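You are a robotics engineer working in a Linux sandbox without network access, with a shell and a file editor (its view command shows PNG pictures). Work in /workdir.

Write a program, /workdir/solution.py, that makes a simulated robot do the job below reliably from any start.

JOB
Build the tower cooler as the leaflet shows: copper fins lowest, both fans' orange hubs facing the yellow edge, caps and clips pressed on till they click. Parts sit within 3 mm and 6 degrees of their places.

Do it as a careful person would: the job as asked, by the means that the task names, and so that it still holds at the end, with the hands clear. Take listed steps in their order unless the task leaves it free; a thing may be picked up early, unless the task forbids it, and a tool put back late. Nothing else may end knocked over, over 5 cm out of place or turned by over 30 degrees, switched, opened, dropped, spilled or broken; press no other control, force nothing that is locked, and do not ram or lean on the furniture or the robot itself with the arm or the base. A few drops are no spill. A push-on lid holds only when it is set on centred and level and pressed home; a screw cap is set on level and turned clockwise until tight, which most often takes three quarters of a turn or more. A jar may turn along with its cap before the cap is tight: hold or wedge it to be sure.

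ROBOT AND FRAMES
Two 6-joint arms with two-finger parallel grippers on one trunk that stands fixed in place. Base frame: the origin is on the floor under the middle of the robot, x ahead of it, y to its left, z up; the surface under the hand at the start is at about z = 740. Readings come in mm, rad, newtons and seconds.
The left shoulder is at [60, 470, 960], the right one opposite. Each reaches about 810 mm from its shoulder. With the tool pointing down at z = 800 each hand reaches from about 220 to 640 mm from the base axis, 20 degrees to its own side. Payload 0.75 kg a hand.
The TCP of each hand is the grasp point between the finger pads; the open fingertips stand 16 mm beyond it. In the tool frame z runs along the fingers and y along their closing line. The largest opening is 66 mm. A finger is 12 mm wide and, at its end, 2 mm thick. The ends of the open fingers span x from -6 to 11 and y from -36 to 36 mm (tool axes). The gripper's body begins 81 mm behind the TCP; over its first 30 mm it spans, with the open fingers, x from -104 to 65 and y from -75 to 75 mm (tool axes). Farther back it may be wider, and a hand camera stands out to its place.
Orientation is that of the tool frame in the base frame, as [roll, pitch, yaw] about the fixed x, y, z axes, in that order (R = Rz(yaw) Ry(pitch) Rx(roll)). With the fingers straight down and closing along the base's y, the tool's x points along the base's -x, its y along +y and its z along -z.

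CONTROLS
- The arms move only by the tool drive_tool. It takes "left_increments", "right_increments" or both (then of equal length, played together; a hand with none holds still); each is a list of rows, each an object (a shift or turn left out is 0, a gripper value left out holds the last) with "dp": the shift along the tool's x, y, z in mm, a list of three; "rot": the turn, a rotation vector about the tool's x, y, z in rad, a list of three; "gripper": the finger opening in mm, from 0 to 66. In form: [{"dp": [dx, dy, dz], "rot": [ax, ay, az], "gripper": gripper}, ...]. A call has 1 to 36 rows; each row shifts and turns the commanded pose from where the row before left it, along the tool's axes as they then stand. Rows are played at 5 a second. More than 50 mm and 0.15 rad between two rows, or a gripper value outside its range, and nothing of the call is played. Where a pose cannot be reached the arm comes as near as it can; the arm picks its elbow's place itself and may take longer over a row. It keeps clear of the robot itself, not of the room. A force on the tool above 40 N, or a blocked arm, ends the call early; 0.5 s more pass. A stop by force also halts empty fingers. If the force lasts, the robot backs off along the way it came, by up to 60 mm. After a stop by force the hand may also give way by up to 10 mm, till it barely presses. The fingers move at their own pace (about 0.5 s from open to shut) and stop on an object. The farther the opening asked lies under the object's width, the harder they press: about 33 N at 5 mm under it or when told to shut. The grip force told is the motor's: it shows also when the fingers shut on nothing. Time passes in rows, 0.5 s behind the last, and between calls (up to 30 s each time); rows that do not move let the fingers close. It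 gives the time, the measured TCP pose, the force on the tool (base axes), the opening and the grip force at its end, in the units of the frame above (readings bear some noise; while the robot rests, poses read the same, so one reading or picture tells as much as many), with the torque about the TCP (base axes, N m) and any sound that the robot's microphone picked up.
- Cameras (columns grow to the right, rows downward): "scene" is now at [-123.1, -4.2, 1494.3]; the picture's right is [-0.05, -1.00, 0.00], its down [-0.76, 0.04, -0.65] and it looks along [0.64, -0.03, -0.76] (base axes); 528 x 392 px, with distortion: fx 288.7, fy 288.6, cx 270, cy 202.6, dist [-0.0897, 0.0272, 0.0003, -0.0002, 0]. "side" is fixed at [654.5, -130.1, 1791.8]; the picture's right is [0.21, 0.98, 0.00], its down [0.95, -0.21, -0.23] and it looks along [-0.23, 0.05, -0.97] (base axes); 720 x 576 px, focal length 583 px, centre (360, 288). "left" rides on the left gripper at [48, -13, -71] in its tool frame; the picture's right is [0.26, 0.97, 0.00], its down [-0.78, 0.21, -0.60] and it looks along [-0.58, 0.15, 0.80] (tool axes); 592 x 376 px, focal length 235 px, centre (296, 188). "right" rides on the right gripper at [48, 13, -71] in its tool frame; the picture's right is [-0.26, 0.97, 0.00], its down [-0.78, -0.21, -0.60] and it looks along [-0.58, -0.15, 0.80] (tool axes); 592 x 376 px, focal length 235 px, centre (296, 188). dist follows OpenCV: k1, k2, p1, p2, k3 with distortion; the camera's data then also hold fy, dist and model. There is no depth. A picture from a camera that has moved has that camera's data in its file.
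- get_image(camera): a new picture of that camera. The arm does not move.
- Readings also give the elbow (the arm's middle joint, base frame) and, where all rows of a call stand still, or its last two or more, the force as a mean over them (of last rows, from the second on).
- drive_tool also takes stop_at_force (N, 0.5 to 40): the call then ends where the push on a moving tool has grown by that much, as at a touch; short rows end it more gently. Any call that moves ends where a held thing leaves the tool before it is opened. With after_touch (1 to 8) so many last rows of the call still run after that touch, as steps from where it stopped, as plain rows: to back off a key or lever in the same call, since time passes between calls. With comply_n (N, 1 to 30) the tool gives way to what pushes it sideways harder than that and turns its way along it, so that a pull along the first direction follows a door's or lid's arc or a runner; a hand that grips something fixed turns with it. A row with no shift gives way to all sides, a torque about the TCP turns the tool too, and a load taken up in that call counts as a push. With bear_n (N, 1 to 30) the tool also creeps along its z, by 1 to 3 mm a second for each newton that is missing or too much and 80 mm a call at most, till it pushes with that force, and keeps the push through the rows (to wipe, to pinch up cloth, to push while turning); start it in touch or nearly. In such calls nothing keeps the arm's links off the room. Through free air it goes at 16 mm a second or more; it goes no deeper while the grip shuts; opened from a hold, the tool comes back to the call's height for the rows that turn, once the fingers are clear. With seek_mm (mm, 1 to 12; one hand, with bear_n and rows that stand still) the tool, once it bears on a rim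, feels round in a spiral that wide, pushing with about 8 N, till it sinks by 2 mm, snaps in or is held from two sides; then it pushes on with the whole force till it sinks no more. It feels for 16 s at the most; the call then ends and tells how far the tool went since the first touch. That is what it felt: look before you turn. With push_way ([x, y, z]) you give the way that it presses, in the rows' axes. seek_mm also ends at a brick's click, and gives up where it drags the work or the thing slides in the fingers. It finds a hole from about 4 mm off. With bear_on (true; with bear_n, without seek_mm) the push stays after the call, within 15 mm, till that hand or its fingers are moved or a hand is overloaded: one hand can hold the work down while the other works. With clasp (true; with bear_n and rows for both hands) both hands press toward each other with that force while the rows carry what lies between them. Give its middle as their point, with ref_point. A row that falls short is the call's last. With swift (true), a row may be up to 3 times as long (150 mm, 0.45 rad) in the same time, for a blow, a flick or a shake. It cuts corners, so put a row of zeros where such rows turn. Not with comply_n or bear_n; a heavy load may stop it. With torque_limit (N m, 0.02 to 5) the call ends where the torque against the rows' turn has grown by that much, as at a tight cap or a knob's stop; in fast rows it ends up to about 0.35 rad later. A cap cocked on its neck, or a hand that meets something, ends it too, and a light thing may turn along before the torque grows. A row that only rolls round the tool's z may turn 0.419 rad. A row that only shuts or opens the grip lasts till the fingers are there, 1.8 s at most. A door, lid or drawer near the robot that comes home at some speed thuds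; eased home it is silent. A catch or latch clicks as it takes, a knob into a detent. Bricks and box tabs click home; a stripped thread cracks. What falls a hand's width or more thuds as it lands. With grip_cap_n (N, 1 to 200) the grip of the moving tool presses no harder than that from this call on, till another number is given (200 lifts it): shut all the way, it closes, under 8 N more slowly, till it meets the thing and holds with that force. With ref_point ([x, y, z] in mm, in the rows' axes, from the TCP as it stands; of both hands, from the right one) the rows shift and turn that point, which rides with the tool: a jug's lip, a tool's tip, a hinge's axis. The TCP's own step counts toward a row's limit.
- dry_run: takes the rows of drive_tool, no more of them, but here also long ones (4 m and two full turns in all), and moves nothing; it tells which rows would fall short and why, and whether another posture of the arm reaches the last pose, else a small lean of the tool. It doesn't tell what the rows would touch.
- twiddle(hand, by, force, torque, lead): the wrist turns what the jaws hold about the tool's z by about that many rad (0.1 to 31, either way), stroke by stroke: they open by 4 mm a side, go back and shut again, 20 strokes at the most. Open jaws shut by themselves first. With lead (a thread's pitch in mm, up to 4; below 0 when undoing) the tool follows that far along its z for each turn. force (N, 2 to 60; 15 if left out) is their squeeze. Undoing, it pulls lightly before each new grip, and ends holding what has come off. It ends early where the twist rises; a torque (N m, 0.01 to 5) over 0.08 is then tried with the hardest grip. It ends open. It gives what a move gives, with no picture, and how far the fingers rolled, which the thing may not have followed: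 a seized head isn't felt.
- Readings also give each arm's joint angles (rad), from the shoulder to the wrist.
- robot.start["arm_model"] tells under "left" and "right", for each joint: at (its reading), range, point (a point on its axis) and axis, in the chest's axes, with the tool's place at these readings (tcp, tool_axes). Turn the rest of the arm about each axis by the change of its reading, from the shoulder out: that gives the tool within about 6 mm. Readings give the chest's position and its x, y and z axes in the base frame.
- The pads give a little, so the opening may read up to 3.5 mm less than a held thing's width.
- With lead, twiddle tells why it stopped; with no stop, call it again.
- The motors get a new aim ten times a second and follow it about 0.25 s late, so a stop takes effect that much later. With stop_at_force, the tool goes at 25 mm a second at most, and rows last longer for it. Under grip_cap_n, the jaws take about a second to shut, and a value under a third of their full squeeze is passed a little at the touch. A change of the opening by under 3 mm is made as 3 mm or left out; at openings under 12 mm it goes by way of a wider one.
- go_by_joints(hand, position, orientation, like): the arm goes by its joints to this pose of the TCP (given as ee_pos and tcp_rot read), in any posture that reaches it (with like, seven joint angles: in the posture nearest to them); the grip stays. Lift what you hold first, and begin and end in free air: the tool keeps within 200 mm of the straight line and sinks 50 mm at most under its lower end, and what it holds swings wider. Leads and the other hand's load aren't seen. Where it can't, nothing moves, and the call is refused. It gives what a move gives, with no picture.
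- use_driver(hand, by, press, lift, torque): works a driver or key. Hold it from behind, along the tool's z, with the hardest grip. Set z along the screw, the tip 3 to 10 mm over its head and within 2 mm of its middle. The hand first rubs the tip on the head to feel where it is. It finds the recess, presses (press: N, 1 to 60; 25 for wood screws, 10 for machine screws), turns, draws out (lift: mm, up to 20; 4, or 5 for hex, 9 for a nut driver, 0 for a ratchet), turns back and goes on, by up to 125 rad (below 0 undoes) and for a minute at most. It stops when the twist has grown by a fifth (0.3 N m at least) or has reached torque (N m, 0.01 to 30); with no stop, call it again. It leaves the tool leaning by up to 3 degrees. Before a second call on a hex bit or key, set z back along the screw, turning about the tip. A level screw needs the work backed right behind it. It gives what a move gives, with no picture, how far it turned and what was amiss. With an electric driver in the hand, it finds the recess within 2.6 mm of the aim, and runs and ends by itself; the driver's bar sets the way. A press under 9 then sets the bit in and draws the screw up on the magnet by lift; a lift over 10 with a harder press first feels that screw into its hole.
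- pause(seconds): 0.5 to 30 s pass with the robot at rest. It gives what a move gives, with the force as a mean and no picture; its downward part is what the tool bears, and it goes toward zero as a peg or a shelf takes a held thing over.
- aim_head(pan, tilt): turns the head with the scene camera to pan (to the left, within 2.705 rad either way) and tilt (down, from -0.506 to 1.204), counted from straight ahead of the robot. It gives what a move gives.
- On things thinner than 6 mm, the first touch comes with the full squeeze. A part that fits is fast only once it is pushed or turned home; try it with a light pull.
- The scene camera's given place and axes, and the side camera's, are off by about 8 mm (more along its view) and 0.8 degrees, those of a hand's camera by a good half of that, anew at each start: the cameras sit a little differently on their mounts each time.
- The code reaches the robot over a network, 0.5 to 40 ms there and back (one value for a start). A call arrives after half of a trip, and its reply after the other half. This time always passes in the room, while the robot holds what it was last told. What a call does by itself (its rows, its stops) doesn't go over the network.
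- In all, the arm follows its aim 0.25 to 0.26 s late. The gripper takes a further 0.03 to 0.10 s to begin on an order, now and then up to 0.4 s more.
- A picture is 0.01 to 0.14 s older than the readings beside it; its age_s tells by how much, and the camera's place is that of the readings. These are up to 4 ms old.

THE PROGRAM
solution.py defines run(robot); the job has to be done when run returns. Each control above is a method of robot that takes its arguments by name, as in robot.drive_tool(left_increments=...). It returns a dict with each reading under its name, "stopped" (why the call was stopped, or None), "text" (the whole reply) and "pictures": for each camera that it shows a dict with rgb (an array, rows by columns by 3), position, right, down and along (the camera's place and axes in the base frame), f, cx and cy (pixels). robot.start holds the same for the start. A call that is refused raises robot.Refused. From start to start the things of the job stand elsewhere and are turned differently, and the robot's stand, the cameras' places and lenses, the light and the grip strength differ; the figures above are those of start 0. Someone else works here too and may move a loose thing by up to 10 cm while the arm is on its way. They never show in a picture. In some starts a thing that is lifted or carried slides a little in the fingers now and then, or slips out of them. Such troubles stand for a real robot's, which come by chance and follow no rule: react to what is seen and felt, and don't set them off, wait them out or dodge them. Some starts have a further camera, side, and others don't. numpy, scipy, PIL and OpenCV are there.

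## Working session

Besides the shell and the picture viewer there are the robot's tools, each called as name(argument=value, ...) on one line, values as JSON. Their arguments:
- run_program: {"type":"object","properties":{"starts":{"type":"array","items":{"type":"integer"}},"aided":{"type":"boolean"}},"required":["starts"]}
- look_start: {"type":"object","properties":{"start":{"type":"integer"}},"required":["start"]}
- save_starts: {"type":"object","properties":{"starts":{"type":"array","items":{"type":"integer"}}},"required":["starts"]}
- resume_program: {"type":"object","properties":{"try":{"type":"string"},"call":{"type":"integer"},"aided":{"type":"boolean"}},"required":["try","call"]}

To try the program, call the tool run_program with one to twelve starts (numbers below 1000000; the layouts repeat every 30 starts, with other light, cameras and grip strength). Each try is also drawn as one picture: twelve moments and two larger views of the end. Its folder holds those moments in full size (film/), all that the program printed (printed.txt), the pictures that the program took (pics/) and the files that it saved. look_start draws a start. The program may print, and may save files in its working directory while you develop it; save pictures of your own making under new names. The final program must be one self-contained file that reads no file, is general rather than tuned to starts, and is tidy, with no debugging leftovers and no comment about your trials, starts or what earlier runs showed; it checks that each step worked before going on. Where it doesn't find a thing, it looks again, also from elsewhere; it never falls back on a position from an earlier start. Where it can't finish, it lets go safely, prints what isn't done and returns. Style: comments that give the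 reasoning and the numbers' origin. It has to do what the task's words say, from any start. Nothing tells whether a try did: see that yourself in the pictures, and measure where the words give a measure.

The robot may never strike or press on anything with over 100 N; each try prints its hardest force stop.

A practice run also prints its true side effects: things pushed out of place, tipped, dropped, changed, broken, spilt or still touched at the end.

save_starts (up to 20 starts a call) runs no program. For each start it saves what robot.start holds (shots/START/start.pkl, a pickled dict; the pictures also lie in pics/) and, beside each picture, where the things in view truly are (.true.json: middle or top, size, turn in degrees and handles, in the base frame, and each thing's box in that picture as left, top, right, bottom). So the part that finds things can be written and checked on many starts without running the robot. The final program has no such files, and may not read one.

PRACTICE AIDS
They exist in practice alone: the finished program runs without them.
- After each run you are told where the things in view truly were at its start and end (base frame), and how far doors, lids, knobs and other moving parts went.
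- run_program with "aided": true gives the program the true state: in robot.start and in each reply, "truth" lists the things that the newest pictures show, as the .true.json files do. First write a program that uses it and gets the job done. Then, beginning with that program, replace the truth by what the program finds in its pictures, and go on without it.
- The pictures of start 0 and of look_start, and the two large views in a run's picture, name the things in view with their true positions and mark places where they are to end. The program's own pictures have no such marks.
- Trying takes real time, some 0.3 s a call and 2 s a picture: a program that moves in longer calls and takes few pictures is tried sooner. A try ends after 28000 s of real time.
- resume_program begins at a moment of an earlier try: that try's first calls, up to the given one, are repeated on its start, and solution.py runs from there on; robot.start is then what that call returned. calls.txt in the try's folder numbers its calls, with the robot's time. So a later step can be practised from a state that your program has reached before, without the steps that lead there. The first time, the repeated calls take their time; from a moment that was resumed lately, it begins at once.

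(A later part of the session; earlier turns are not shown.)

```bash
cd /workdir; cat src/j_skills.py
```

```text
# ======================================================================================
# Handling: taking a part, setting it down, and getting it into a hand that can put it on.
# ======================================================================================
class Handler(Planner):
    def regard_load(self, arm):
        """Measure how the part sits in the fingers.  They centre it and square it up along their closing
        line, but it may have slid between them or swung about that line; that is believed only on good evidence."""
        kind, picture, tool = arm.load.kind, self.look(arm), arm.pose
        back = inv(arm.taken)

        def fitted(start, expected, spread, reaches):
            return picture.fit(SHAPES[kind], tool @ start, prior_in(back[:3, :3], spread, carry(back, TIP)), reaches, expected=tool @ expected)

        # A clip's ends are hidden or out of the picture, so where it was taken counts for more.
        fit = fitted(arm.grasp, arm.taken, (0.5, 0.4, 0.7, 0.01, 0.007, 0.02) if kind == "clip" else (1.5, 0.4, 0.7, 0.01, 0.015, 0.02), (4, 2.5, 1.5))
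        print("   load", kind, round(fit.share, 2), round(fit.seen), offset(arm.grasp, inv(tool) @ fit.pose) * (1, 1, 1, 57, 57, 57))
        least = fit.share + 0.1
        for x, z, swing in lattice((0, -5, 5), (0, 4, -4), (0, -7, 7, -15, 15, -26, 26)):
            if least > 0.97:
                break
            start = shift(*TIP + (x, 0, z)) @ turn(y=swing * DEG) @ shift(*-TIP) @ inv(back)
            other = fitted(start, start, (3, 0.4, 1.5, 0.01, 0.06, 0.02), (7, 4, 2.5, 1.5))
            merit = other.share - (abs(x) + abs(z)) / 200 - abs(swing) / 400
            if merit > least and other.seen > 0.6 * fit.seen:
                fit, least, arm.taken = other, merit, inv(tool) @ other.pose
                print("   LOAD", kind, round(fit.share, 2), round(fit.seen), offset(arm.grasp, inv(tool) @ fit.pose) * (1, 1, 1, 57, 57, 57))
        if fit.share < 0.4:
            raise Trouble("the %s sits oddly in the fingers" % kind)
        arm.grasp, arm.picture = inv(tool) @ fit.pose, picture
        return picture

    def reach_for(self, arm, part, grip, above=20):
        """Look, come nearer and look again, go down and shut the fingers.  Returns the part's pose in the tool frame."""
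        planned, place = part.pose, middle(part)
        part.failed.append(grip.tool)
        self.other(arm).park()
        arm.travel(arm.drawn_in(shift(z=above - 20) @ part.pose @ grip.tool @ shift(15, 0, -70)), grip=grip.opening)
        if not self.measure(self.look(arm), part, 14, (-8, 0, 8)):
            raise self.lose(part)
        if part.kind == "cap":      # from this far, its place is sure but not how it lies
            part.pose = shift(*middle(part) - place) @ planned
        arm.move(arm.drawn_in(shift(z=above) @ part.pose @ grip.tool))
        if not self.measure(self.look(arm), part, 5):
            raise self.lose(part)
        if part.kind == "cap" and part.pose[:3, 2] @ planned[:3, 2] < 0.97:
            raise Trouble("the cap lies otherwise than it seemed")
        T = part.pose @ grip.tool
        for height in (above - 8, 4):
            arm.move(arm.drawn_in(shift(z=height) @ T), pace=10)
        arm.move(T, pace=10, free=False)
        if (arm.pose - T)[2, 3] > 1.5:
            arm.move(shift(z=-1) @ T, pace=10, free=False)
        if (arm.pose - T)[2, 3] > 3.5:
            raise self.missed(part, "met something beside")
        miss = offset(T, arm.pose)
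        arm.set_grip(0)
        print("   pick", part.kind, arm.side, "pitch %.0f skew %.0f" % (grip.pitch / DEG, grip.skew / DEG), "miss", miss[:3], "width", arm.opening, grip.hold.width, arm.reply[arm.side + "_grasp_force"])
        # The pads give, so the opening reads up to 3.5 mm less than the width; more, and a part has jammed askew.
        if not max(grip.hold.width - 4, 0.8) < arm.opening < grip.hold.width + (0.6 if grip.skew else 2):
            if part.kind == "cap" and arm.opening < 1:      # it stands lower than it seemed
                part.pose = shift(z=TABLE + 6 - middle(part)[2]) @ part.pose
            arm.set_grip(grip.opening)
            raise self.missed(part, "missed")
        part.failed.pop()
        return shift(-miss[0], 0, -miss[2]) @ grip.held

    def missed(self, part, how):
        """Another grip is tried next.  If that fails too, the part is looked at afresh from several sides."""
        if len(part.failed) % 2 == 0:
            self.lose(part)
        return Trouble("the fingers %s the %s" % (how, part.kind))

    def pick(self, arm, part, grip):
        """Take a part.  If grips keep failing on one that may be wedged or leaning, it gets a push first."""
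        way = not part.flat and len(part.failed) % 4 == 3 and self.best_shove(part)
        if way and not way.blockers:
            self.shove(way)
            raise Trouble("the %s had to be pushed free" % part.kind)
        arm.take(part, grip, self.reach_for(arm, part, grip))
        self.take_away(part)
        arm.move(arm.drawn_in(shift(z=25) @ arm.pose), pace=8)
        self.regard_load(arm)

    def let_go(self, arm, spare):
        arm.load = None
        arm.set_grip(min(WIDEST, arm.hold.width + spare))

    def put(self, arm, goal):
        """Set the load down on the mat and see that it lies there."""
        part = arm.load
        self.other(arm).park()
        arm.travel(shift(z=22) @ goal @ inv(arm.grasp))
        with contextlib.suppress(Trouble):      # however it sits, it has to be set down
            self.regard_load(arm)
        T = goal @ inv(arm.grasp)
        arm.move(shift(z=6) @ T, pace=10)
        arm.move(shift(z=-2) @ T, pace=5, free=False)
        miss = (arm.pose @ arm.grasp - goal)[:3, 3]
        print("   put miss", miss)
        if miss[2] > 4:
            self.mat &= ~footprint(part.kind, goal, 12)
            raise Trouble("something lies where the %s was to go" % part.kind)
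        part.lay(shift(*miss[:2]) @ goal, True, on_mat(part.kind, tilt_of(goal)))
        if part.kind == "cap":
            part.pose = cap_at((*middle(part)[:2], TABLE + 6), tilt_of(goal), heading(goal, 1) - np.pi / 2)
        arm.relax()
        self.loose.append(part)
        self.let_go(arm, 12)
        arm.move(shift(z=22) @ T, pace=12)
        if not self.measure(self.look(arm), part, 8, (-6, 0, 6)):
            raise self.lose(part)

    def clear(self, way, reserved=NOWHERE, depth=0):
        """Set aside one of the things that hinder this way; whether there was any."""
        hindrances = self.lying_on(way.part) + way.blockers
        if hindrances:
            self.set_aside(hindrances[0], reserved | footprint(way.part.kind, way.part.pose, 30), depth + 1)
        return bool(hindrances)

    def move_part(self, part, find_goals, pitches=ANY_PITCH, reserved=NOWHERE, depth=0):
        """Take a part to the best of the places that find_goals() lists; whether there was a way."""
        for _ in range(5 if depth < 4 else 0):
            way = self.plan(part, find_goals(), 25, pitches)
            if way is None:
                break
            if not self.clear(way, reserved, depth):
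                self.pick(way.arm, part, way.grip)
                self.put(way.arm, way.goal)
                return True
        return False

    def set_aside(self, part, reserved, depth=0):
        """Move a part to a free place outside the reserved cells.  If it is hemmed in, it is pushed clear."""
        rest = on_mat(part.kind, tilt_of(part.pose))
        if any(self.move_part(part, lambda: self.handy_spots(part, rest, reserved, arm), ANY_PITCH, reserved, depth) for arm in self.arms[::-1]):
            return
        way = self.push_clear(part) or self.best_shove(part)
        if way is not None:
            self.shove(way)
        raise Trouble("the %s cannot be lifted out of the way" % part.kind)

    def relay(self, part, finals):
        """Set a part down where one of these (cost, arm, grip) can take it."""
        finals = sorted((final for final in finals if final[0] < np.inf), key=lambda final: final[0])
        if not finals:
            raise Failure("the %s's place on the tower is out of reach" % part.kind)
        for count in (10, 60):
            few = [final for arm in self.arms for final in [f for f in finals if f[1] is arm][:count]]
            if self.move_part(part, lambda: self.relay_spots(part, few)):
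                return
        if not self.nudge(part):
            if not self.set_right(part):
                raise Failure("the %s lies where it cannot be taken" % part.kind)
            raise Trouble("the %s had to be pushed free" % part.kind)

    def push_along(self, way):
        """Push a part with the shut fingertips."""
        arm, (start, end) = way.arm, way.grip
        print("   push along", way.part.kind, offset(way.part.pose, way.goal) * (1, 1, 1, 57, 57, 57))
        self.other(arm).park()
        arm.travel(shift(z=25) @ start, grip=0)
        for height in (12, 5, 1):
            arm.move(shift(z=height) @ start, pace=10)
        self.lose(way.part)     # in case the push ends early
        arm.move(shift(z=1) @ end, pace=6, free=False, stop_at_force=20)      # less than would shift the tower
        arm.move(arm.drawn_in(shift(z=25) @ end), pace=10)
        self.lost.remove(way.part)
        way.part.pose = way.goal
        self.loose.append(way.part)

    def shove(self, way):
        """A push after which the part, and whatever the fingers may have brushed, has to be found again."""
        way.part.failed.append(way.grip[0])
        self.push_along(way)
        for part in {way.part, *way.blockers}:
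            self.lose(part)

    def nudge(self, part):
        """Push a part at the edge of reach so that it comes nearer or turns to where it can be gripped;
        whether there was a way."""
        way = self.push_into_reach(part)
        if way is not None and not self.clear(way):
            self.push_along(way)
            if not self.measure(self.view(way.arm, middle(part), 230) or self.look(way.arm), part, 25, range(-30, 31, 6)):
                raise self.lose(part)
        return way is not None

    def roll_up(self, way):
        """A fan that lies flat, or a cradle that lies upside down, is too wide for the fingers.  So one of them
        bears on its top, which lets the other press on its side, and they roll it over its far edge.  Neither
        slides if the two forces are about equal."""
        arm, part, (edge, hands) = way.arm, way.part, way.grip
        print("   roll up", arm.side, edge[:3, 3], heading(edge) / DEG, hands[0][:3, 2], round(way.cost))
        edge = inv(part.pose) @ edge
        self.other(arm).park()
        arm.travel(arm.drawn_in(shift(z=50) @ part.pose @ edge @ hands[0]), grip=WIDEST)
        self.measure(self.look(arm), part, 10, (-4, 0, 4))
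        edge = part.pose @ edge
        part.failed.append(edge @ hands[0])
        for aside, height in ((3, 20), (3, 6), (-2, 2), (0, -3)):
            arm.move(edge @ shift(0, aside, height) @ hands[0], pace=10 if height > 5 else 4, free=height > 5)
        try:
            arm.move(arm.pose, press=13)
            arm.set_grip(58, grip_cap_n=13)
            print("   rolled", arm.opening, arm.reply[arm.side + "_force"], arm.reply[arm.side + "_grasp_force"])
            for stage in (hands[1:2], hands[2:len(ROLL)]):
                arm.move(*(edge @ T for T in stage), press=13)
                print("   rolled", arm.opening, arm.reply[arm.side + "_force"], arm.reply[arm.side + "_grasp_force"], (arm.pose - edge @ stage[-1])[:3, 3])
                if arm.opening < 59:
                    raise Trouble("the fingers slid off the %s" % part.kind)
            arm.move(*(edge @ T for T in hands[len(ROLL):]), pace=6, press=7)
            print("   tipped", (arm.pose - edge @ hands[-1])[:3, 3])
        finally:
            self.lose(part)
            arm.relax()
            arm.set_grip(WIDEST, grip_cap_n=200)
        arm.move(shift(z=8) @ arm.pose, arm.drawn_in(shift(z=8) @ arm.pose @ shift(z=-50)), pace=10)

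    def set_right(self, part):
        """One step toward making a part that fell awkwardly lie so that it can be gripped; whether there was one."""
        flat = part.kind in ("fan", "cradle") and np.ptp(corners_of(part.kind, part.pose)[:, 2]) < 40 and middle(part)[2] < TABLE + 35
        roll = flat and self.best_roll(part, part.pose, self.room([part]))
        way = roll or (flat and self.push_to_roll(part)) or self.best_shove(part)
        if way is not None and not self.clear(way):
            if roll:
                self.roll_up(way)
            else:
                self.shove(way)
        return way is not None

    def turn_cap(self, cap):
        """Give a cap a quarter turn toward upright: take it with the hand leaning one way, and set it
        down with the hand leaning the other way.  It rocks the last 10 degrees by itself."""
        rest = shift(z=1) @ on_mat("cap", tilt_of(cap.pose) - 80)
        if not self.move_part(cap, lambda: self.handy_spots(cap, rest), STEEP):
            self.relay(cap, [(cost, self.arms[1], grip) for cost, grip in grips(cap, STEEP[:1], False)])

    def fetch(self, kind, goals, rise):
        """Take a part of this kind in a grip with which it can go to one of the goals: (arm, goal)."""
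        for _ in range(10):
            parts = [part for part in self.loose if part.kind == kind and not part.awkward]
            if not parts:
                raise Failure("no %s can be found that lies fit for a grip" % kind)
            parts.sort(key=lambda part: norm(part.pose[:3, 3] - self.core.pose[:3, 3]))
            upright = [part for part in parts if tilt_of(part.pose) == 0]
            ways = [way for way in (self.plan(part, goals, rise, GENTLE, True) for part in upright) if way]
            if ways:
                way = min(ways, key=lambda way: way.cost + 80 * len(self.lying_on(way.part)))
                if not self.clear(way):
                    self.pick(way.arm, way.part, way.grip)
                    return way.arm, way.goal
            elif upright:
                self.relay(upright[0], [(cost + self.best_goal(arm, grip.held, grip.hold.width, goals, rise)[0], arm, grip)
                                        for cost, grip in grips(upright[0], GENTLE, True) if not grip.skew for arm in self.arms])
            elif kind == "cap":
                self.turn_cap(parts[0])
            else:
                taken = self.fetch_lying_clip(parts, goals, rise)
                if taken:
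                    return taken
        raise Trouble("no way to take the %s" % kind)

    # ---- turning a clip upright between the two hands
    def fetch_lying_clip(self, clips, goals, rise):
        """Returns (arm, goal), or None after a step that only prepares the way."""
        def last_leg(taker):
            options = [(abs(pitch) + self.best_goal(taker, grip.held, OVER_BAR.width, goals, rise)[0], grip)
                       for pitch in GENTLE for grip in (Grip(OVER_BAR, flip, pitch * DEG) for flip in (0, np.pi))]
            return sorted((option for option in options if option[0] < np.inf), key=lambda option: option[0])[:3]

        onward = {giver: last_leg(self.other(giver)) for giver in self.arms}
        givers = [giver for giver in self.arms if onward[giver]]
        ways = [Way(cost + onward[giver][0][0] + 80 * len(self.lying_on(clip)), clip, giver, grip, None, blockers)
                for giver in givers for clip in clips for cost, grip, blockers in self.picks(giver, clip, GENTLE, True)]
        for way in sorted(ways, key=lambda way: way.cost)[:8]:
            _, pose, grip = self.meeting(way.arm, way.grip.held, onward[way.arm])
            if pose is not None:
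                if self.clear(way):
                    return None
                self.pick(way.arm, way.part, way.grip)
                self.hand_over(way.arm, pose, grip)
                taker = self.other(way.arm)
                return taker, self.best_goal(taker, grip.held, OVER_BAR.width, goals, rise)[1]
        return self.relay(clips[0], [(cost + onward[giver][0][0], giver, grip) for giver in givers
                                     for cost, grip in grips(clips[0], GENTLE, True) if not grip.skew and grip.hold.cost < 6])

    def meeting(self, giver, held, options):
        """Where the other hand can take the clip over with one of these (cost, grip): (cost, the clip's pose, grip)."""
        taker, best = self.other(giver), (np.inf, None, None)
        giving = carry(inv(held), hand_points(22))
        for cost, grip in options:
            if cKDTree(giving).query(carry(grip.tool, hand_points(grip.opening)))[0].min() < 9:
                continue
            # The giver's fingers should not stand between the taker's camera and the socket.
            cost += 10 * (carry(grip.held @ inv(held), TIP)[0] > 0)
            for yaw, roll, _ in lattice(np.arange(0, 360, 20), (35, 45, 55), 0):
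                axes = turn(z=yaw * DEG) @ turn(y=roll * DEG)
                # Each hand keeps to its own side.
                if (axes @ (inv(held) - grip.tool))[1, 2] * np.sign(giver.shoulder[1]) < -1.1:
                    for place in lattice((330, 380, 430), (-80, 0, 80), TABLE + 210):
                        pose = shift(*place) @ axes
                        T, U = pose @ inv(held), pose @ grip.tool
                        if giver.reaches(T, 25) and taker.reaches(U, 25):
                            total = cost + posture_cost(giver, T) + posture_cost(taker, U) + abs(roll - 45) / 5 + abs(place[1]) / 40
                            best = min(best, (total, pose, grip), key=lambda item: item[0])
        return best

    def hand_over(self, giver, pose, grip):
        """One hand holds the clip out, turned by half a right angle, and the other takes it from
        the side that is to be its top."""
        taker, clip = self.other(giver), giver.load
        print("   meeting", giver.side, pose[:3, 3], heading(pose) / DEG, lean(pose) / DEG)
        giver.travel(pose @ inv(giver.grasp))
        self.regard_load(giver)
        pose = giver.pose @ giver.grasp
        # From afar the taker sees both ends of the bar.  The giver's fingers keep it square about its x.
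        taker.travel(pose @ grip.tool @ shift(22, 0, -85), grip=grip.opening)
        for spread, slides in (((4, 4, 3, 0.008, 0.025, 0.06), (0, -6, 6)), ((1.5, 0.4, 0.5, 0.003, 0.01, 0.02), (0,))):
            picture = taker.look()
            fit = max((picture.fit(SHAPES["clip"], pose @ shift(y=slide), spread, (10, 6, 4, 2.5, 1.5), [(finger_shape(giver.opening), giver.pose)], pose)
                       for slide in slides), key=lambda fit: fit.share)
            print("   sees", round(fit.share, 2), round(fit.seen), offset(pose, fit.pose) * (1, 1, 1, 57, 57, 57))
            if fit.share > 0.45:
                pose = fit.pose
            taker.move(pose @ grip.tool @ shift(z=-20), pace=15)
        T = pose @ grip.tool
        for back in (12, 7, 3, 0):
            taker.move(T @ shift(z=-back), pace=8)
        miss = offset(T, taker.pose)
        taker.set_grip(0)
        print("   took", miss * (1, 1, 1, 57, 57, 57), taker.opening)
        if not -4 < taker.opening - grip.hold.width < 2:
            taker.set_grip(grip.opening)
            raise Trouble("the handover missed")
        taker.take(clip, grip, shift(-miss[0], 0, -miss[2]) @ grip.held)
        self.let_go(giver, 12)
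        giver.move(giver.pose @ shift(z=-60), pace=15)
        giver.park()
        self.regard_load(taker)
```

```bash
cd /workdir; cat src/k_site.py src/m_job.py src/z_run.py
```

```text
# ======================================================================================
# The building site.  The core weighs more than a hand can lift and often stands beyond an
# upright hand's reach, so it is slid.  That takes about 22 N, which these soft arms can give
# only about toward or away from their shoulders: the way is a zigzag of such legs.
# ======================================================================================
CORE_WEIGHT, FRICTION = 30.0, 0.85      # N, and on the mat; both from pulls with and without a lift
RELAY = 25          # the cost of setting a part down on the way, in degrees of pitch
LEGS = {0: 12, 250: 45, -250: 45}       # and that of a leg, by how far its line passes the shoulder; 250 mm bend the arm by 40 mm
PULL = 50.0         # the core creeps through the pads, so it is gripped afresh after this far


def site_cost(arms, place, yaw):
    """What building at this place costs in pitched grips and in passing parts between the hands."""
    def pitches(arm):
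        way = place[:2] - arm.shoulder[:2]
        along, across = np.abs(turn(z=-yaw)[:2, :2] @ unit(way)) + 1e-3
        excess = norm(way) - (REACH - 28)
        needed = np.maximum([excess / along, (excess + 35 * across) / along, excess + 21, (excess + 34 * along) / across], 0) / 3.4
        return np.where(needed > max(GENTLE) - 4, 150, needed * (1, 1, 2, 2))      # plates, fans, caps, clips

    left, right = map(pitches, arms)
    # The packs lie on the left and the rest on the right, but a clip changes hands to be turned upright.
    return (6 * min(left[0], right[0] + RELAY) + np.minimum(right, left + RELAY)[:3] @ (2, 2, 4)
            + 2 * min(left[3], right[3] + RELAY))


def easiest_lift(way, T):
    """Whatever part of a pull runs along the pads hangs on their friction, and so does a lift; but
    a lift lessens the pull.  Returns the best lift and the friction that is needed then."""
    drag = FRICTION ** 2 * (1 - (way @ T[:3, 1]) ** 2)
    return max(8.0, CORE_WEIGHT * drag / (1 + drag)), CORE_WEIGHT * np.sqrt(drag / (1 + drag))


class Hauler(Handler):
    def route(self, barred=()):
        """The best legs (arm, place, direction) for the core.  The first is not like one of the barred (arm, direction)."""
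        core, movable = self.core, [p for p in self.loose if p.kind not in PACKS]
        outline = carry(turn(z=heading(core.pose)), ground_points("core", np.eye(4)))
        room = self.room(but=movable + [core])
        marks = sum(footprint(p.kind, p.pose, 24 if p.kind == "fan" else 16) * (1 << k) for k, p in enumerate(movable)) + np.zeros(GRID, int)
        least, brink = min(9, room[cells(core.pose[:3, 3] + outline)].min()), self.brink

        @functools.lru_cache(None)
        def node(x, y):
            under = cells(np.array([x, y, 0]) + outline)
            cost = site_cost(self.arms, np.array([x, y]), heading(core.pose)) + max(brink - x, 0)
            return room[under].min() >= least, np.bitwise_or.reduce(marks[under]), cost

        def key(place):
            return tuple((np.rint(place[:2] / 6) * 6).tolist())

        start = core.pose[:3, 3]
        farthest = max(750, norm((start - self.nearest_arm(start).shoulder)[:2]) + 1)      # where a steep grip still reaches
        front, cheapest, best = [(0, start, 0, [])], {}, (node(*key(start))[2] - 10, [])
        while front:
            following = []
            for (spent, place, touched, legs), arm, lever in itertools.product(front, self.arms, LEGS):
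                out = (place - arm.shoulder) * (1, 1, 0)
                if not 2 * abs(lever) < norm(out) < farthest:
                    continue
                line, spent = carry(turn(z=np.arcsin(lever / norm(out))), unit(out)), spent + LEGS[lever] + 2 * max(norm(out) - 720, 0)
                for way, length in ((-line, 260), (line, min(90, 690 - norm(out)))):
                    if not legs and any(arm is other and way @ other_way > 0.95 for other, other_way in barred):
                        continue
                    swept = touched
                    for distance in np.arange(10, length, 10):
                        there = place + way * distance
                        free, mark, cost = node(*key(there))
                        swept |= int(mark)
                        if not free:
                            break
                        total = spent + distance / (10 if lever else 20) + RELAY * (swept.bit_count() - touched.bit_count())
                        if total < cheapest.get(key(there), np.inf) and total < best[0]:
                            cheapest[key(there)] = total
                            following.append((total, there, swept, legs + [(arm, there, way)]))
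                            best = min(best, (total + cost, following[-1][3]), key=lambda item: item[0])
            front = [item for item in following if item[0] == cheapest[key(item[1])]]
        print("route %.0f -> %.0f" % (node(*key(start))[2], best[0]), [(a.side[0], p[:2].round()) for a, p, _ in best[1]])
        return best[1]

    def swept(self, legs):
        """The grid cells that the core passes on these legs."""
        swept, places = NOWHERE, [self.core.pose[:3, 3]] + [leg[1] for leg in legs]
        for a, b in zip(places, places[1:]):
            for place in np.linspace(a, b, int(norm(b - a) / 10) + 2):
                swept = swept | footprint("core", shift(*place - places[0]) @ self.core.pose, 12)
        return swept

    def haul(self, arm, grip, place, way):
        """Slide the core in this direction toward a place."""
        core = self.core
        self.reach_for(arm, core, grip, above=ROD_TOP - 15)
        self.mat |= footprint("core", core.pose, 12)
        T, lead = arm.pose, arm.aim - arm.q
        distance = min((place - core.pose[:3, 3]) @ way, PULL)
        lift = easiest_lift(way, T)[0]
        force = 0.85 * FRICTION * (CORE_WEIGHT - lift) * way + lift * UP
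        with contextlib.suppress(Trouble):      # if it slips, it has got some of the way, and the next look tells how far
            arm.drive([arm.q + lead + arm.strain(arm.q, lift * UP)] * 2)
            asked = 0.0
            for _ in range(3):
                gone = (arm.pose - T)[:3, 3] @ way
                if abs(distance - gone) < 3 or abs(asked - gone) > 35 or abs(arm.opening - grip.hold.width) > 4:
                    break
                marks = np.linspace(asked, asked + distance - gone, 9)[1:]
                arm.drive([q + lead + arm.strain(q, force) for q in (arm.joints_for(shift(*way * mark) @ T) for mark in marks)])
                asked = marks[-1]
        with contextlib.suppress(Trouble):
            arm.drive([arm.q + lead] * 2)       # slacken first, or the hand would spring off
        slid = (arm.pose - T)[:3, 3] * (1, 1, 0)
        print("   hauled", round(distance), slid.round(), "lift %.0f" % lift, "width", arm.opening)
        arm.set_grip(min(grip.opening, arm.opening + grip.hold.spare))
        arm.move(arm.drawn_in(shift(z=ROD_TOP) @ arm.pose), pace=15)
        # If it slipped in the fingers, it has come only part of the way.
        core.pose, picture = shift(*slid) @ core.pose, self.look(arm)
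        if not self.measure(picture, core, 15, (-12, -6, 0, 6, 12), least=0.65):
            core.pose = shift(*-slid / 2) @ core.pose
            if not self.measure(picture, core, 15 + norm(slid) / 2, range(-30, 31, 6), least=0.6):
                raise self.lose(core)

    def site_core(self):
        """Clear the way and slide the core, leg by leg, until no further leg would pay."""
        legs, barred = [], []
        for _ in range(50):
            legs = legs or self.route(barred)
            if not legs:
                break
            (arm, place, way), swept = legs[0], self.swept(legs)
            blockers = [p for p in self.loose if p.kind not in PACKS and (footprint(p.kind, p.pose) & swept).any()]
            slide = place - self.core.pose[:3, 3]
            slide, room, options = slide * min(1, PULL / norm(slide)), self.room([self.core]), []
            for cost, grip, near in self.picks(arm, self.core, limit=40):
                T, point = self.core.pose @ grip.tool, carry(self.core.pose, grip.hold.frame[:3, 3])
                passed = [self.in_the_way(shift(*slide * share) @ T, grip.opening, self.core, 6) for share in (0.5, 1)]
                # A pull that misses the middle of the core turns it, and a corner may swing into something.
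                after = pushed("core", self.core.pose, point, slide)
                cost += 150 * abs(offset(self.core.pose, after)[5]) + 50 * (room[cells(corners_of("core", after))].min() < 2)
                if can_work(arm, shift(*slide) @ T, 25) and None not in passed:
                    near = set(near).union(*passed) - set(blockers)
                    options.append((cost + 0.06 * easiest_lift(unit(slide), T)[1] ** 2 + 80 * len(near), grip, list(near)))
            if not options:
                print("no grip on the core")
                legs, barred = [], barred + [(arm, way)]
                continue
            _, grip, near = min(options, key=lambda option: option[0])
            if blockers + near:
                self.set_aside((blockers + near)[0], swept)
            else:
                self.haul(arm, grip, place, way)
                legs, barred = legs[1:] if norm((self.core.pose[:3, 3] - place)[:2]) < 12 else [], []
        self.sited = True


# ======================================================================================
# The job.  These are the leaflet's steps, each with its seat on the core.
# ======================================================================================
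STEPS = ([("cradle", shift(z=BLOCK_TOP))]
         + [(kind, shift(z=BLOCK_TOP + CRADLE_DECK + LAYER * k)) for k, kind in enumerate(["copper"] * 2 + ["aluminium"] * 4 + ["cover"])]
         + [("cap", shift(x, y, SOCKET_SEAT)) for x, y in PIPES]
         + [("fan", shift(0, y, BLOCK_TOP + POCKET_FLOOR)) for y in (-POCKET_Y, POCKET_Y)]
         + [("clip", shift(x, y, SOCKET_SEAT)) for x, y in POSTS])


class Builder(Fitter):
    def fit_part(self, kind, seat):
        """Fetch a part, put it on, and check it.  Only then does it count as part of the tower."""
        turns = {"fan": (0,), "cap": range(0, 360, 15)}.get(kind, (0, 180))     # those that make no difference
        arm, goal = self.fetch(kind, [(0, self.core.pose @ seat @ turn(z=a * DEG)) for a in turns], ROD_TOP - seat[2, 3] + 22)
        part, seat, felt = arm.load, inv(self.core.pose) @ goal, True
        try:
            {"cap": self.snap_on, "clip": self.snap_on, "fan": self.slot}.get(kind, self.thread)(arm, seat)
        except Trouble:
            if arm.holds_on() or norm((arm.pose @ arm.grasp - self.core.pose @ seat)[:2, 3]) > 40:
                raise
            felt = False        # it slipped out over the tower, and may have fallen into place
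        part.pose = self.core.pose @ seat
        self.lost.append(part)
        self.let_go(arm, 8)
        on = (kind in ("cap", "clip") and arm.clicked) or self.is_on(arm, part, seat, felt)
        self.lost.remove(part)
        if on and kind in ("cap", "clip") and not self.snaps_home(arm, kind, seat):
            self.loose.append(part)     # it is taken off and looked at afresh
            self.set_aside(part, NOWHERE)
            self.lose(part)
            raise Trouble("the %s does not click" % kind)
        if on:
            self.add_to_tower(kind, seat)

    def withdraw(self):
        """After trouble: note what has slipped away, and draw empty hands back."""
        for arm in self.arms:
            part, arm.load = arm.load, None
            if part is not None:
                arm.set_grip(0)
                if arm.holds_on():
                    arm.load = part
                    continue
                part.pose = arm.pose @ arm.grasp
                self.lost.append(part)
            elif arm.grip == 0 and arm.opening > 1:
                arm.set_grip(min(WIDEST, arm.opening + 10))
            if norm((arm.pose - self.other(arm).pose)[:3, 3]) < 150:
                arm.move(arm.drawn_in(arm.pose @ shift(z=-60)), pace=15)
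            elif arm.lowest(arm.pose) < CRUISE - 10:
                arm.move(arm.raised(arm.pose), pace=15)

    def unload(self):
        """Set down what is still in hand, as nearly upright as the grip allows, and if possible not
        where a lost part may have got to."""
        unsure = sum((footprint(part.kind, part.pose, 100) for part in self.lost), NOWHERE)
        for arm in self.arms:
            for reserved in (unsure, NOWHERE):
                for tilt in (0, 10, 90, 100, 180):
                    if arm.load is not None:
                        spots = self.handy_spots(arm.load, on_mat(arm.load.kind, tilt), reserved, arm)
                        _, goal = self.best_goal(arm, arm.grasp, arm.hold.width, spots, 25)
                        if goal is not None:
                            self.put(arm, goal)
            if arm.load is not None:
                raise Failure("there is no room to set the %s down" % arm.load.kind)

    def recover(self, kind):
        """Get back to a state in which the hands are empty, and the parts' places are known and fit for a grip.
        Trouble with a part that can wait is left for later: it may be easier once others are gone."""
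        self.withdraw()
        self.unload()
        for _ in range(15):
            for part in sorted(self.lost, key=lambda part: part is not self.core):
                if self.find_again(part, everywhere=part.kind in ("core", kind)):
                    self.lost.remove(part)
                    self.sited &= part is not self.core
                elif part is self.core:
                    raise Failure("the core cannot be found")
            if not any(self.set_right(part) for part in self.loose if part.awkward):
                return
        raise Failure("a part has fallen and cannot be set right")

    def build(self):
        self.survey()
        for number, (kind, seat) in enumerate(STEPS):
            self.do_step(number, kind, seat)

    def do_step(self, number, kind, seat):
        for attempt in range(20):
            try:
                if attempt or self.lost:
                    self.recover(kind)
                if not self.sited:
                    self.site_core()
                if len(self.built) == number:
                    self.fit_part(kind, seat)
                if len(self.built) > number:
                    return
            except Trouble as trouble:
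                print("Once more, as %s." % trouble)
        raise Failure("the %s could not be put on" % kind)

    def stand_back(self):
        self.withdraw()
        self.unload()
        for arm in self.arms:
            arm.park()


def run(robot):
    builder = Builder(robot)
    for action in (builder.build, builder.stand_back):
        try:
            action()
        except (Failure, Trouble, robot.Refused) as failure:
            print("Stopped, as %s." % failure)
    left = [kind for kind, _ in STEPS[len(builder.built):]]
    print("Not put on: %s." % ", ".join(left) if left else "The cooler is built.")
```

```bash
cd /workdir; cat src/l_fitting.py
```

```text
# ======================================================================================
# Fitting a part to the tower.  The rods' pointed tips catch a hole from 1.5 mm off, and the
# pockets' sloping rims a fan from 2 mm off.  The arm gives by about 1 mm for each newton,
# so aiming some millimetres past a rim is a gentle way to feel whether the load got by it.
# ======================================================================================
NUDGES = [(0, 0)] * 3 + [(1.3, 0), (-1.3, 0), (0, 1.3), (0, -1.3)]      # fresh looks first, then a little aside


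class Fitter(Hauler):
    def vantages(self, arm, T, point):
        """Up to three different poses near T, the best first, from which the camera fixes this point of the
        tower as it looks past the load.  The load should not be held out toward the bench's edge for that."""
        picture, options = copy.copy(arm.picture), [(np.inf, T)]
        lever, safe = np.c_[np.eye(3), np.cross(np.eye(3), point)][:2], max((T @ arm.grasp)[0, 3] - self.brink, 0)
        for aside in lattice((-50, -25, 0, 25, 60, 100), range(-125, 126, 25), (0, 30)):
            pose = shift(*aside[0] * unit(T[:3, 0] * (1, 1, 0)) + aside[1] * T[:3, 1] + aside[2] * UP) @ T
            if not arm.reaches(pose, 3):
                continue
            picture.camera = pose @ arm.mount
            e = picture.edges_of(self.tower, self.core.pose, [(SHAPES[arm.load.kind], pose @ arm.grasp)])
            if len(e) > 40:
                J = picture.linearise(e, self.core.pose)[2]
                variance = inv(J.T @ (J * e[:, 13:]) / 9 + np.diag(np.array([10, 10, 1.5, 0.004, 0.004, 0.1]) ** -2.0))
                doubt = np.trace(lever @ variance @ lever.T) + (0.004 * norm(aside)) ** 2
                options.append((doubt + 0.04 * max((T - pose)[0, 3] - safe, 0), pose))
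        chosen = []
        for doubt, pose in sorted(options, key=lambda option: option[0]):
            if len(chosen) < 3 and all(norm((pose - other)[:2, 3]) > 45 for other in chosen):
                chosen.append(pose)
                print("   vantage %.2f" % np.sqrt(doubt), offset(T, pose)[:3])
        return chosen

    def seated(self, arm, seat):
        """The hand's pose with its load on this seat."""
        return self.core.pose @ seat @ inv(arm.grasp)

    def height_over(self, arm, T):
        return (arm.pose @ arm.grasp - T @ arm.grasp)[2, 3]

    def take_aim(self, arm, seat, entry, attempt):
        """Look at the load and the tower from over the place where they first meet, `entry` above the seat.
        The same view would give the same error again, so the next attempt takes another."""
        poses = self.vantages(arm, shift(z=entry + 18) @ self.seated(arm, seat), seat[:3, 3] + entry * UP)
        self.other(arm).park()
        arm.travel(poses[attempt % len(poses)])
        picture = self.regard_load(arm)
        if not self.measure(picture, self.core, 10, (-4, 0, 4), [(SHAPES[arm.load.kind], arm.pose @ arm.grasp)], least=0.45):
            raise self.lose(self.core)

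    def hover(self, arm, T, entry):
        """Come down to just over `entry`.  Ever smaller steps keep the joints' friction on one side,
        so that each step can correct the last."""
        for height in (16, 11, 8, 6, 4.5, 3, 2):
            arm.move(shift(z=entry + height) @ T, pace=15)
            miss = (arm.pose @ arm.grasp - T @ arm.grasp)[:3, 3]
            if height <= 6 and norm(miss[:2]) < 0.5:
                break
        print("   hover h", height, "miss", miss - entry * UP)

    def sinks(self, arm, T, height, slack):
        """Lower the load to this height over pose T; whether it gets within `slack` of it."""
        arm.move(shift(z=height) @ T, pace=5 if self.height_over(arm, T) - height < 25 else 10, free=False)
        print("   sinks to %.1f: %.1f" % (height, self.height_over(arm, T)), (offset(T, arm.pose) * (1, 1, 0, 57, 57, 57))[[0, 1, 3, 4, 5]], arm.clicked)
        return self.height_over(arm, T) < height + slack

    def thread(self, arm, seat):
        """Slide a plate down the six rods."""
        entry = ROD_TOP - seat[2, 3]
        for attempt, nudge in enumerate(NUDGES):
            self.take_aim(arm, seat, entry, attempt)
            T = self.seated(arm, seat @ shift(*nudge))
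            self.hover(arm, T, entry)
            if self.sinks(arm, T, entry - 9, 4.5) and (self.sinks(arm, T, -3, 6.5) or self.sinks(arm, T, -10, 13.5)):
                return
            arm.move(shift(z=entry + 18) @ T, pace=10)
        raise Trouble("the %s does not go onto the rods" % arm.load.kind)

    def stir(self, arm, T, force, radius):
        """Bear down from the present height over pose T and circle, which lets a load slide off a slope or a ledge."""
        T, k = shift(z=(arm.pose - T)[2, 3]) @ T, np.arange(13)
        places = radius * np.minimum(1, (12 - k) / 4)[:, None] * np.c_[np.cos(k * np.pi / 4), np.sin(k * np.pi / 4)]
        arm.follow([arm.joints_for(shift(*place) @ T) for place in places], free=False, press=force)

    def works_down(self, arm, T, force, radius, height):
        """Stir for as long as the load keeps sinking; whether it gets down to this height over pose T."""
        stalls = 0
        while stalls < 2:
            before = self.height_over(arm, T)
            self.stir(arm, T, force, radius + stalls)
            print("   stir %.1f -> %.1f" % (before, self.height_over(arm, T)), (arm.pose - T)[:2, 3], arm.reply[arm.side + "_force"], arm.clicked)
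            if self.height_over(arm, T) < height:
                return True
            stalls += before - self.height_over(arm, T) < 1
        return False

    def creep(self, arm, T, height):
        """Lower the load toward this height over pose T, in steps so small that a contact does not
        push the hand aside; how far above it the load stays."""
        before, now = np.inf, self.height_over(arm, T)
        while now > height + 1 and before - now > 0.8:
            arm.move(shift(z=max(now - 4, height - 1)) @ T, pace=5, free=False)
            before, now = now, self.height_over(arm, T)
        print("   hop %.1f" % now, (inv(self.core.pose) @ arm.pose @ arm.grasp)[:2, 3], arm.reply[arm.side + "_force"])
        return now - height

    def slot(self, arm, seat):
        """Lower a fan into its pocket.  It keeps clear of the packs, whose edges would catch it, steps
        inward to miss the pocket's rim, and then outward to miss the deck's edge."""
        def place(outward):
            return self.seated(arm, shift(along, (outward + aside) * np.sign(seat[1, 3])) @ seat)

        entry, rim = STACK_TOP - seat[2, 3], POCKET_DEPTH
        for attempt, tries in enumerate(([(0, 0), (0, 1.2), (1.5, 0), (-1.5, 0)], [(0, 0), (0, -1.2), (3, 0), (-3, 0)])):
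            along = aside = 0
            self.take_aim(arm, seat, entry, attempt)
            self.hover(arm, place(3.5), entry)
            for along, aside in tries if self.sinks(arm, place(3.5), entry - 10, 5) else ():
                self.hover(arm, place(2.5), rim)
                arm.move(shift(z=rim - 0.5) @ place(0.5), pace=5, free=False)
                if self.creep(arm, place(0.3), rim - 4) < 1.8:
                    arm.move(shift(z=rim - 4) @ place(1.8), free=False)
                    if self.creep(arm, place(1.8), 0) < 3 or self.works_down(arm, place(1.8), 4, 1.5, 3):
                        # A fan that rests on a corner swings in the fingers and only seems to sink.
                        self.regard_load(arm)
                        if lean(arm.pose @ arm.grasp) < 4 * DEG:
                            return
            arm.move(shift(z=entry + 18) @ place(3.5), pace=12)
        raise Trouble("the fan does not go into its pocket")

    def push(self, arm, T, forces):
        """Push straight down over pose T with each force in turn, until there is a click."""
        for force in forces:
            if arm.clicked or abs(arm.reply[arm.side + "_force"][2]) > 33:      # the robot stops itself at 40 N
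                break
            q = arm.joints_for(shift(z=(arm.pose - T)[2, 3]) @ T)
            lead = arm.strain(q, -force * UP)
            arm.drive([q - sag(q) + lead + np.clip(lead / 0.01, -1, 1) * PLAY] * 2)
            print("   push", force, (arm.pose - T)[:3, 3], arm.reply[arm.side + "_force"], arm.opening, arm.clicked)
        arm.relax()

    def snap_on(self, arm, seat):
        """Put a cap or a clip on its rod, and push as hard as the pads' friction allows."""
        entry = ROD_TOP - seat[2, 3]
        first = entry + 5 * (arm.load.kind == "clip")       # its legs meet the fans before that
        arm.clicked = False
        for attempt, nudge in enumerate(NUDGES):
            self.take_aim(arm, seat, first, attempt)
            T = self.seated(arm, seat) @ shift(*nudge)
            self.hover(arm, T, first)
            self.sinks(arm, T, entry - 3, 0)
            # A cap that is pushed while it sits on the rod's point cocks; a clip is kept square by its legs.
            if self.works_down(arm, T, 3, 1.5, 3.5) or self.height_over(arm, T) < 5 or arm.clicked or arm.load.kind == "clip":
                self.push(arm, T, (6, 9, 12, 14))
                if arm.clicked or self.height_over(arm, T) < 4:
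                    return
            arm.move(shift(z=first + 18) @ T, pace=10)
        raise Trouble("the %s does not go onto its rod" % arm.load.kind)

    def press_home(self, arm, kind, seat):
        """Press on the top with the shut fingertips.  Their lower corner goes on the middle, or the part would cock."""
        pose, T = self.core.pose @ seat, self.seated(arm, seat)
        corner = min(carry(T, [TIP + (x, 0, 0.057 * x) for x in (-4.5, 4.5)]), key=lambda point: point[2])
        T = shift(*np.r_[pose[:2, 3], corners_of(kind, pose)[:, 2].max()] - corner) @ T
        self.other(arm).park()
        arm.travel(shift(z=22) @ T, grip=0)
        self.hover(arm, T, 3)
        arm.move(T, pace=4, free=False)
        self.push(arm, T, (6, 10, 14, 18, 22, 26, 30))
        arm.move(shift(z=22) @ T)

    def tug(self, arm, seat):
        """Grip the part on its rod and pull lightly; whether it is fast.  If not, push it on afresh."""
        T = self.core.pose @ seat @ inv(arm.held)
        arm.move(shift(z=25) @ T, grip=arm.hold.width + 9)
        self.hover(arm, T, 0)
        arm.move(shift(z=0.5) @ T, free=False)
        arm.set_grip(0)
        T = arm.pose
        arm.move(shift(z=5.5) @ T, pace=3, free=False)
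        rise = (arm.pose - T)[2, 3]
        print("   tug", rise, arm.opening, arm.reply[arm.side + "_force"])
        if rise > 2.5:
            self.works_down(arm, T, 3, 1, 2)
        self.push(arm, T, (6, 9, 12, 14))
        arm.set_grip(arm.hold.width + 9)
        arm.move(shift(z=25) @ T)
        return rise < 2

    def snaps_home(self, arm, kind, seat):
        """Press on a cap or a clip until it has clicked or proves fast; whether it does."""
        for _ in range(3):
            with contextlib.suppress(Trouble):      # the robot's own stop on force only ends one press
                if not arm.clicked:
                    self.press_home(arm, kind, seat)
                if arm.clicked or self.tug(arm, seat):
                    return True
        return arm.clicked

    def views_of_seat(self, arm, kind, seat):
        """Pictures of a seat: from where the hand has let go, and then from the sides.  Only its face shows how a fan stands."""
        pose = self.core.pose @ seat
        arm.travel(arm.drawn_in(shift(z=ROD_TOP - seat[2, 3] + 20) @ self.seated(arm, seat)), floor=TABLE + ROD_TOP + 18)
        if kind != "fan":
            yield self.look(arm)
        inward = heading(self.core.pose, 1) + np.pi * (seat[1, 3] > 0)
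        for aside in (0, 0.7, -0.7):
            looker = min(self.arms, key=lambda arm: abs(wrap(inward + aside - np.arctan2(*(pose[:2, 3] - arm.shoulder[:2])[::-1]))))
            yield self.view(looker, corners_of(kind, pose).mean(0), 190, inward + aside)

    def over_seat(self, arm, kind, seat):
        """Look for a part on its seat, above it, or (a fan) with one end on the pocket's wall; a sighting, or None."""
        places = [shift(z=rise) for rise in np.arange(0, POCKET_DEPTH + 4 if kind == "fan" else ROD_TOP - seat[2, 3] + 4, 5)]
        if kind == "fan":
            places += [shift(end * x, 0, 7) @ turn(y=-end * swing * DEG) for end in (-1, 1) for x, swing in ((3, 6), (5, 11), (12, 11), (22, 13))]
        elif kind in PLATES:    # if it is missing, the layer below looks just like it
            places.append(shift(z=-LAYER))
        for picture in filter(None, self.views_of_seat(arm, kind, seat)):
            self.measure(picture, self.core, 8, (0,), [(SHAPES[kind], self.core.pose @ seat)])
            home, screens = self.core.pose @ seat, [(self.tower, self.core.pose)]
            fits = [picture.fit(SHAPES[kind], home @ place, (2, 1.5, 2.5, 0.03, 0.03, 0.02), screens=screens) for place in places]
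            fit = max(fits, key=lambda fit: fit.share + 0.1 * (fit is fits[0]))
            print("   over_seat", kind, round(fit.share, 2), round(fit.seen), fits.index(fit), offset(home, fit.pose) * (1, 1, 1, 57, 57, 57))
            if fit.share > 0.55 and (fit.pose - home)[2, 3] > -LAYER / 4:
                return Sighting(picture, kind, fit, screens)
        return None

    def is_on(self, arm, part, seat, felt):
        """Whether a part that has left the hand is on its seat; if not, it is loose again.  What was
        felt to go on is doubted only if it is seen elsewhere."""
        def near():
            home = self.core.pose @ seat
            print("   near", offset(home, part.pose) * (1, 1, 1, 57, 57, 57))
            return (norm(middle(part) - centre_of(part.kind, home)) < (4.5 if part.kind == "fan" or not felt else 7)
                    and (part.kind != "fan" or norm(offset(home, part.pose)[3:]) < 5 * DEG))

        sighting = self.over_seat(arm, part.kind, seat)
        if sighting is None:
            felt &= part.kind not in PLATES     # these always show well
            if self.find_again(part, everywhere=not felt):
                return False
            if not felt:
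                raise Failure("a %s has been dropped and cannot be found" % part.kind)
            return True
        part.lay(sighting.pose, False)
        if near() and sighting.hub > -0.3:
            return True
        # One picture tells a distance poorly.
        if part.kind != "cap" and (near() if self.examine(part, [[sighting]]) else felt):
            return True
        self.loose.append(part)
        return False
```

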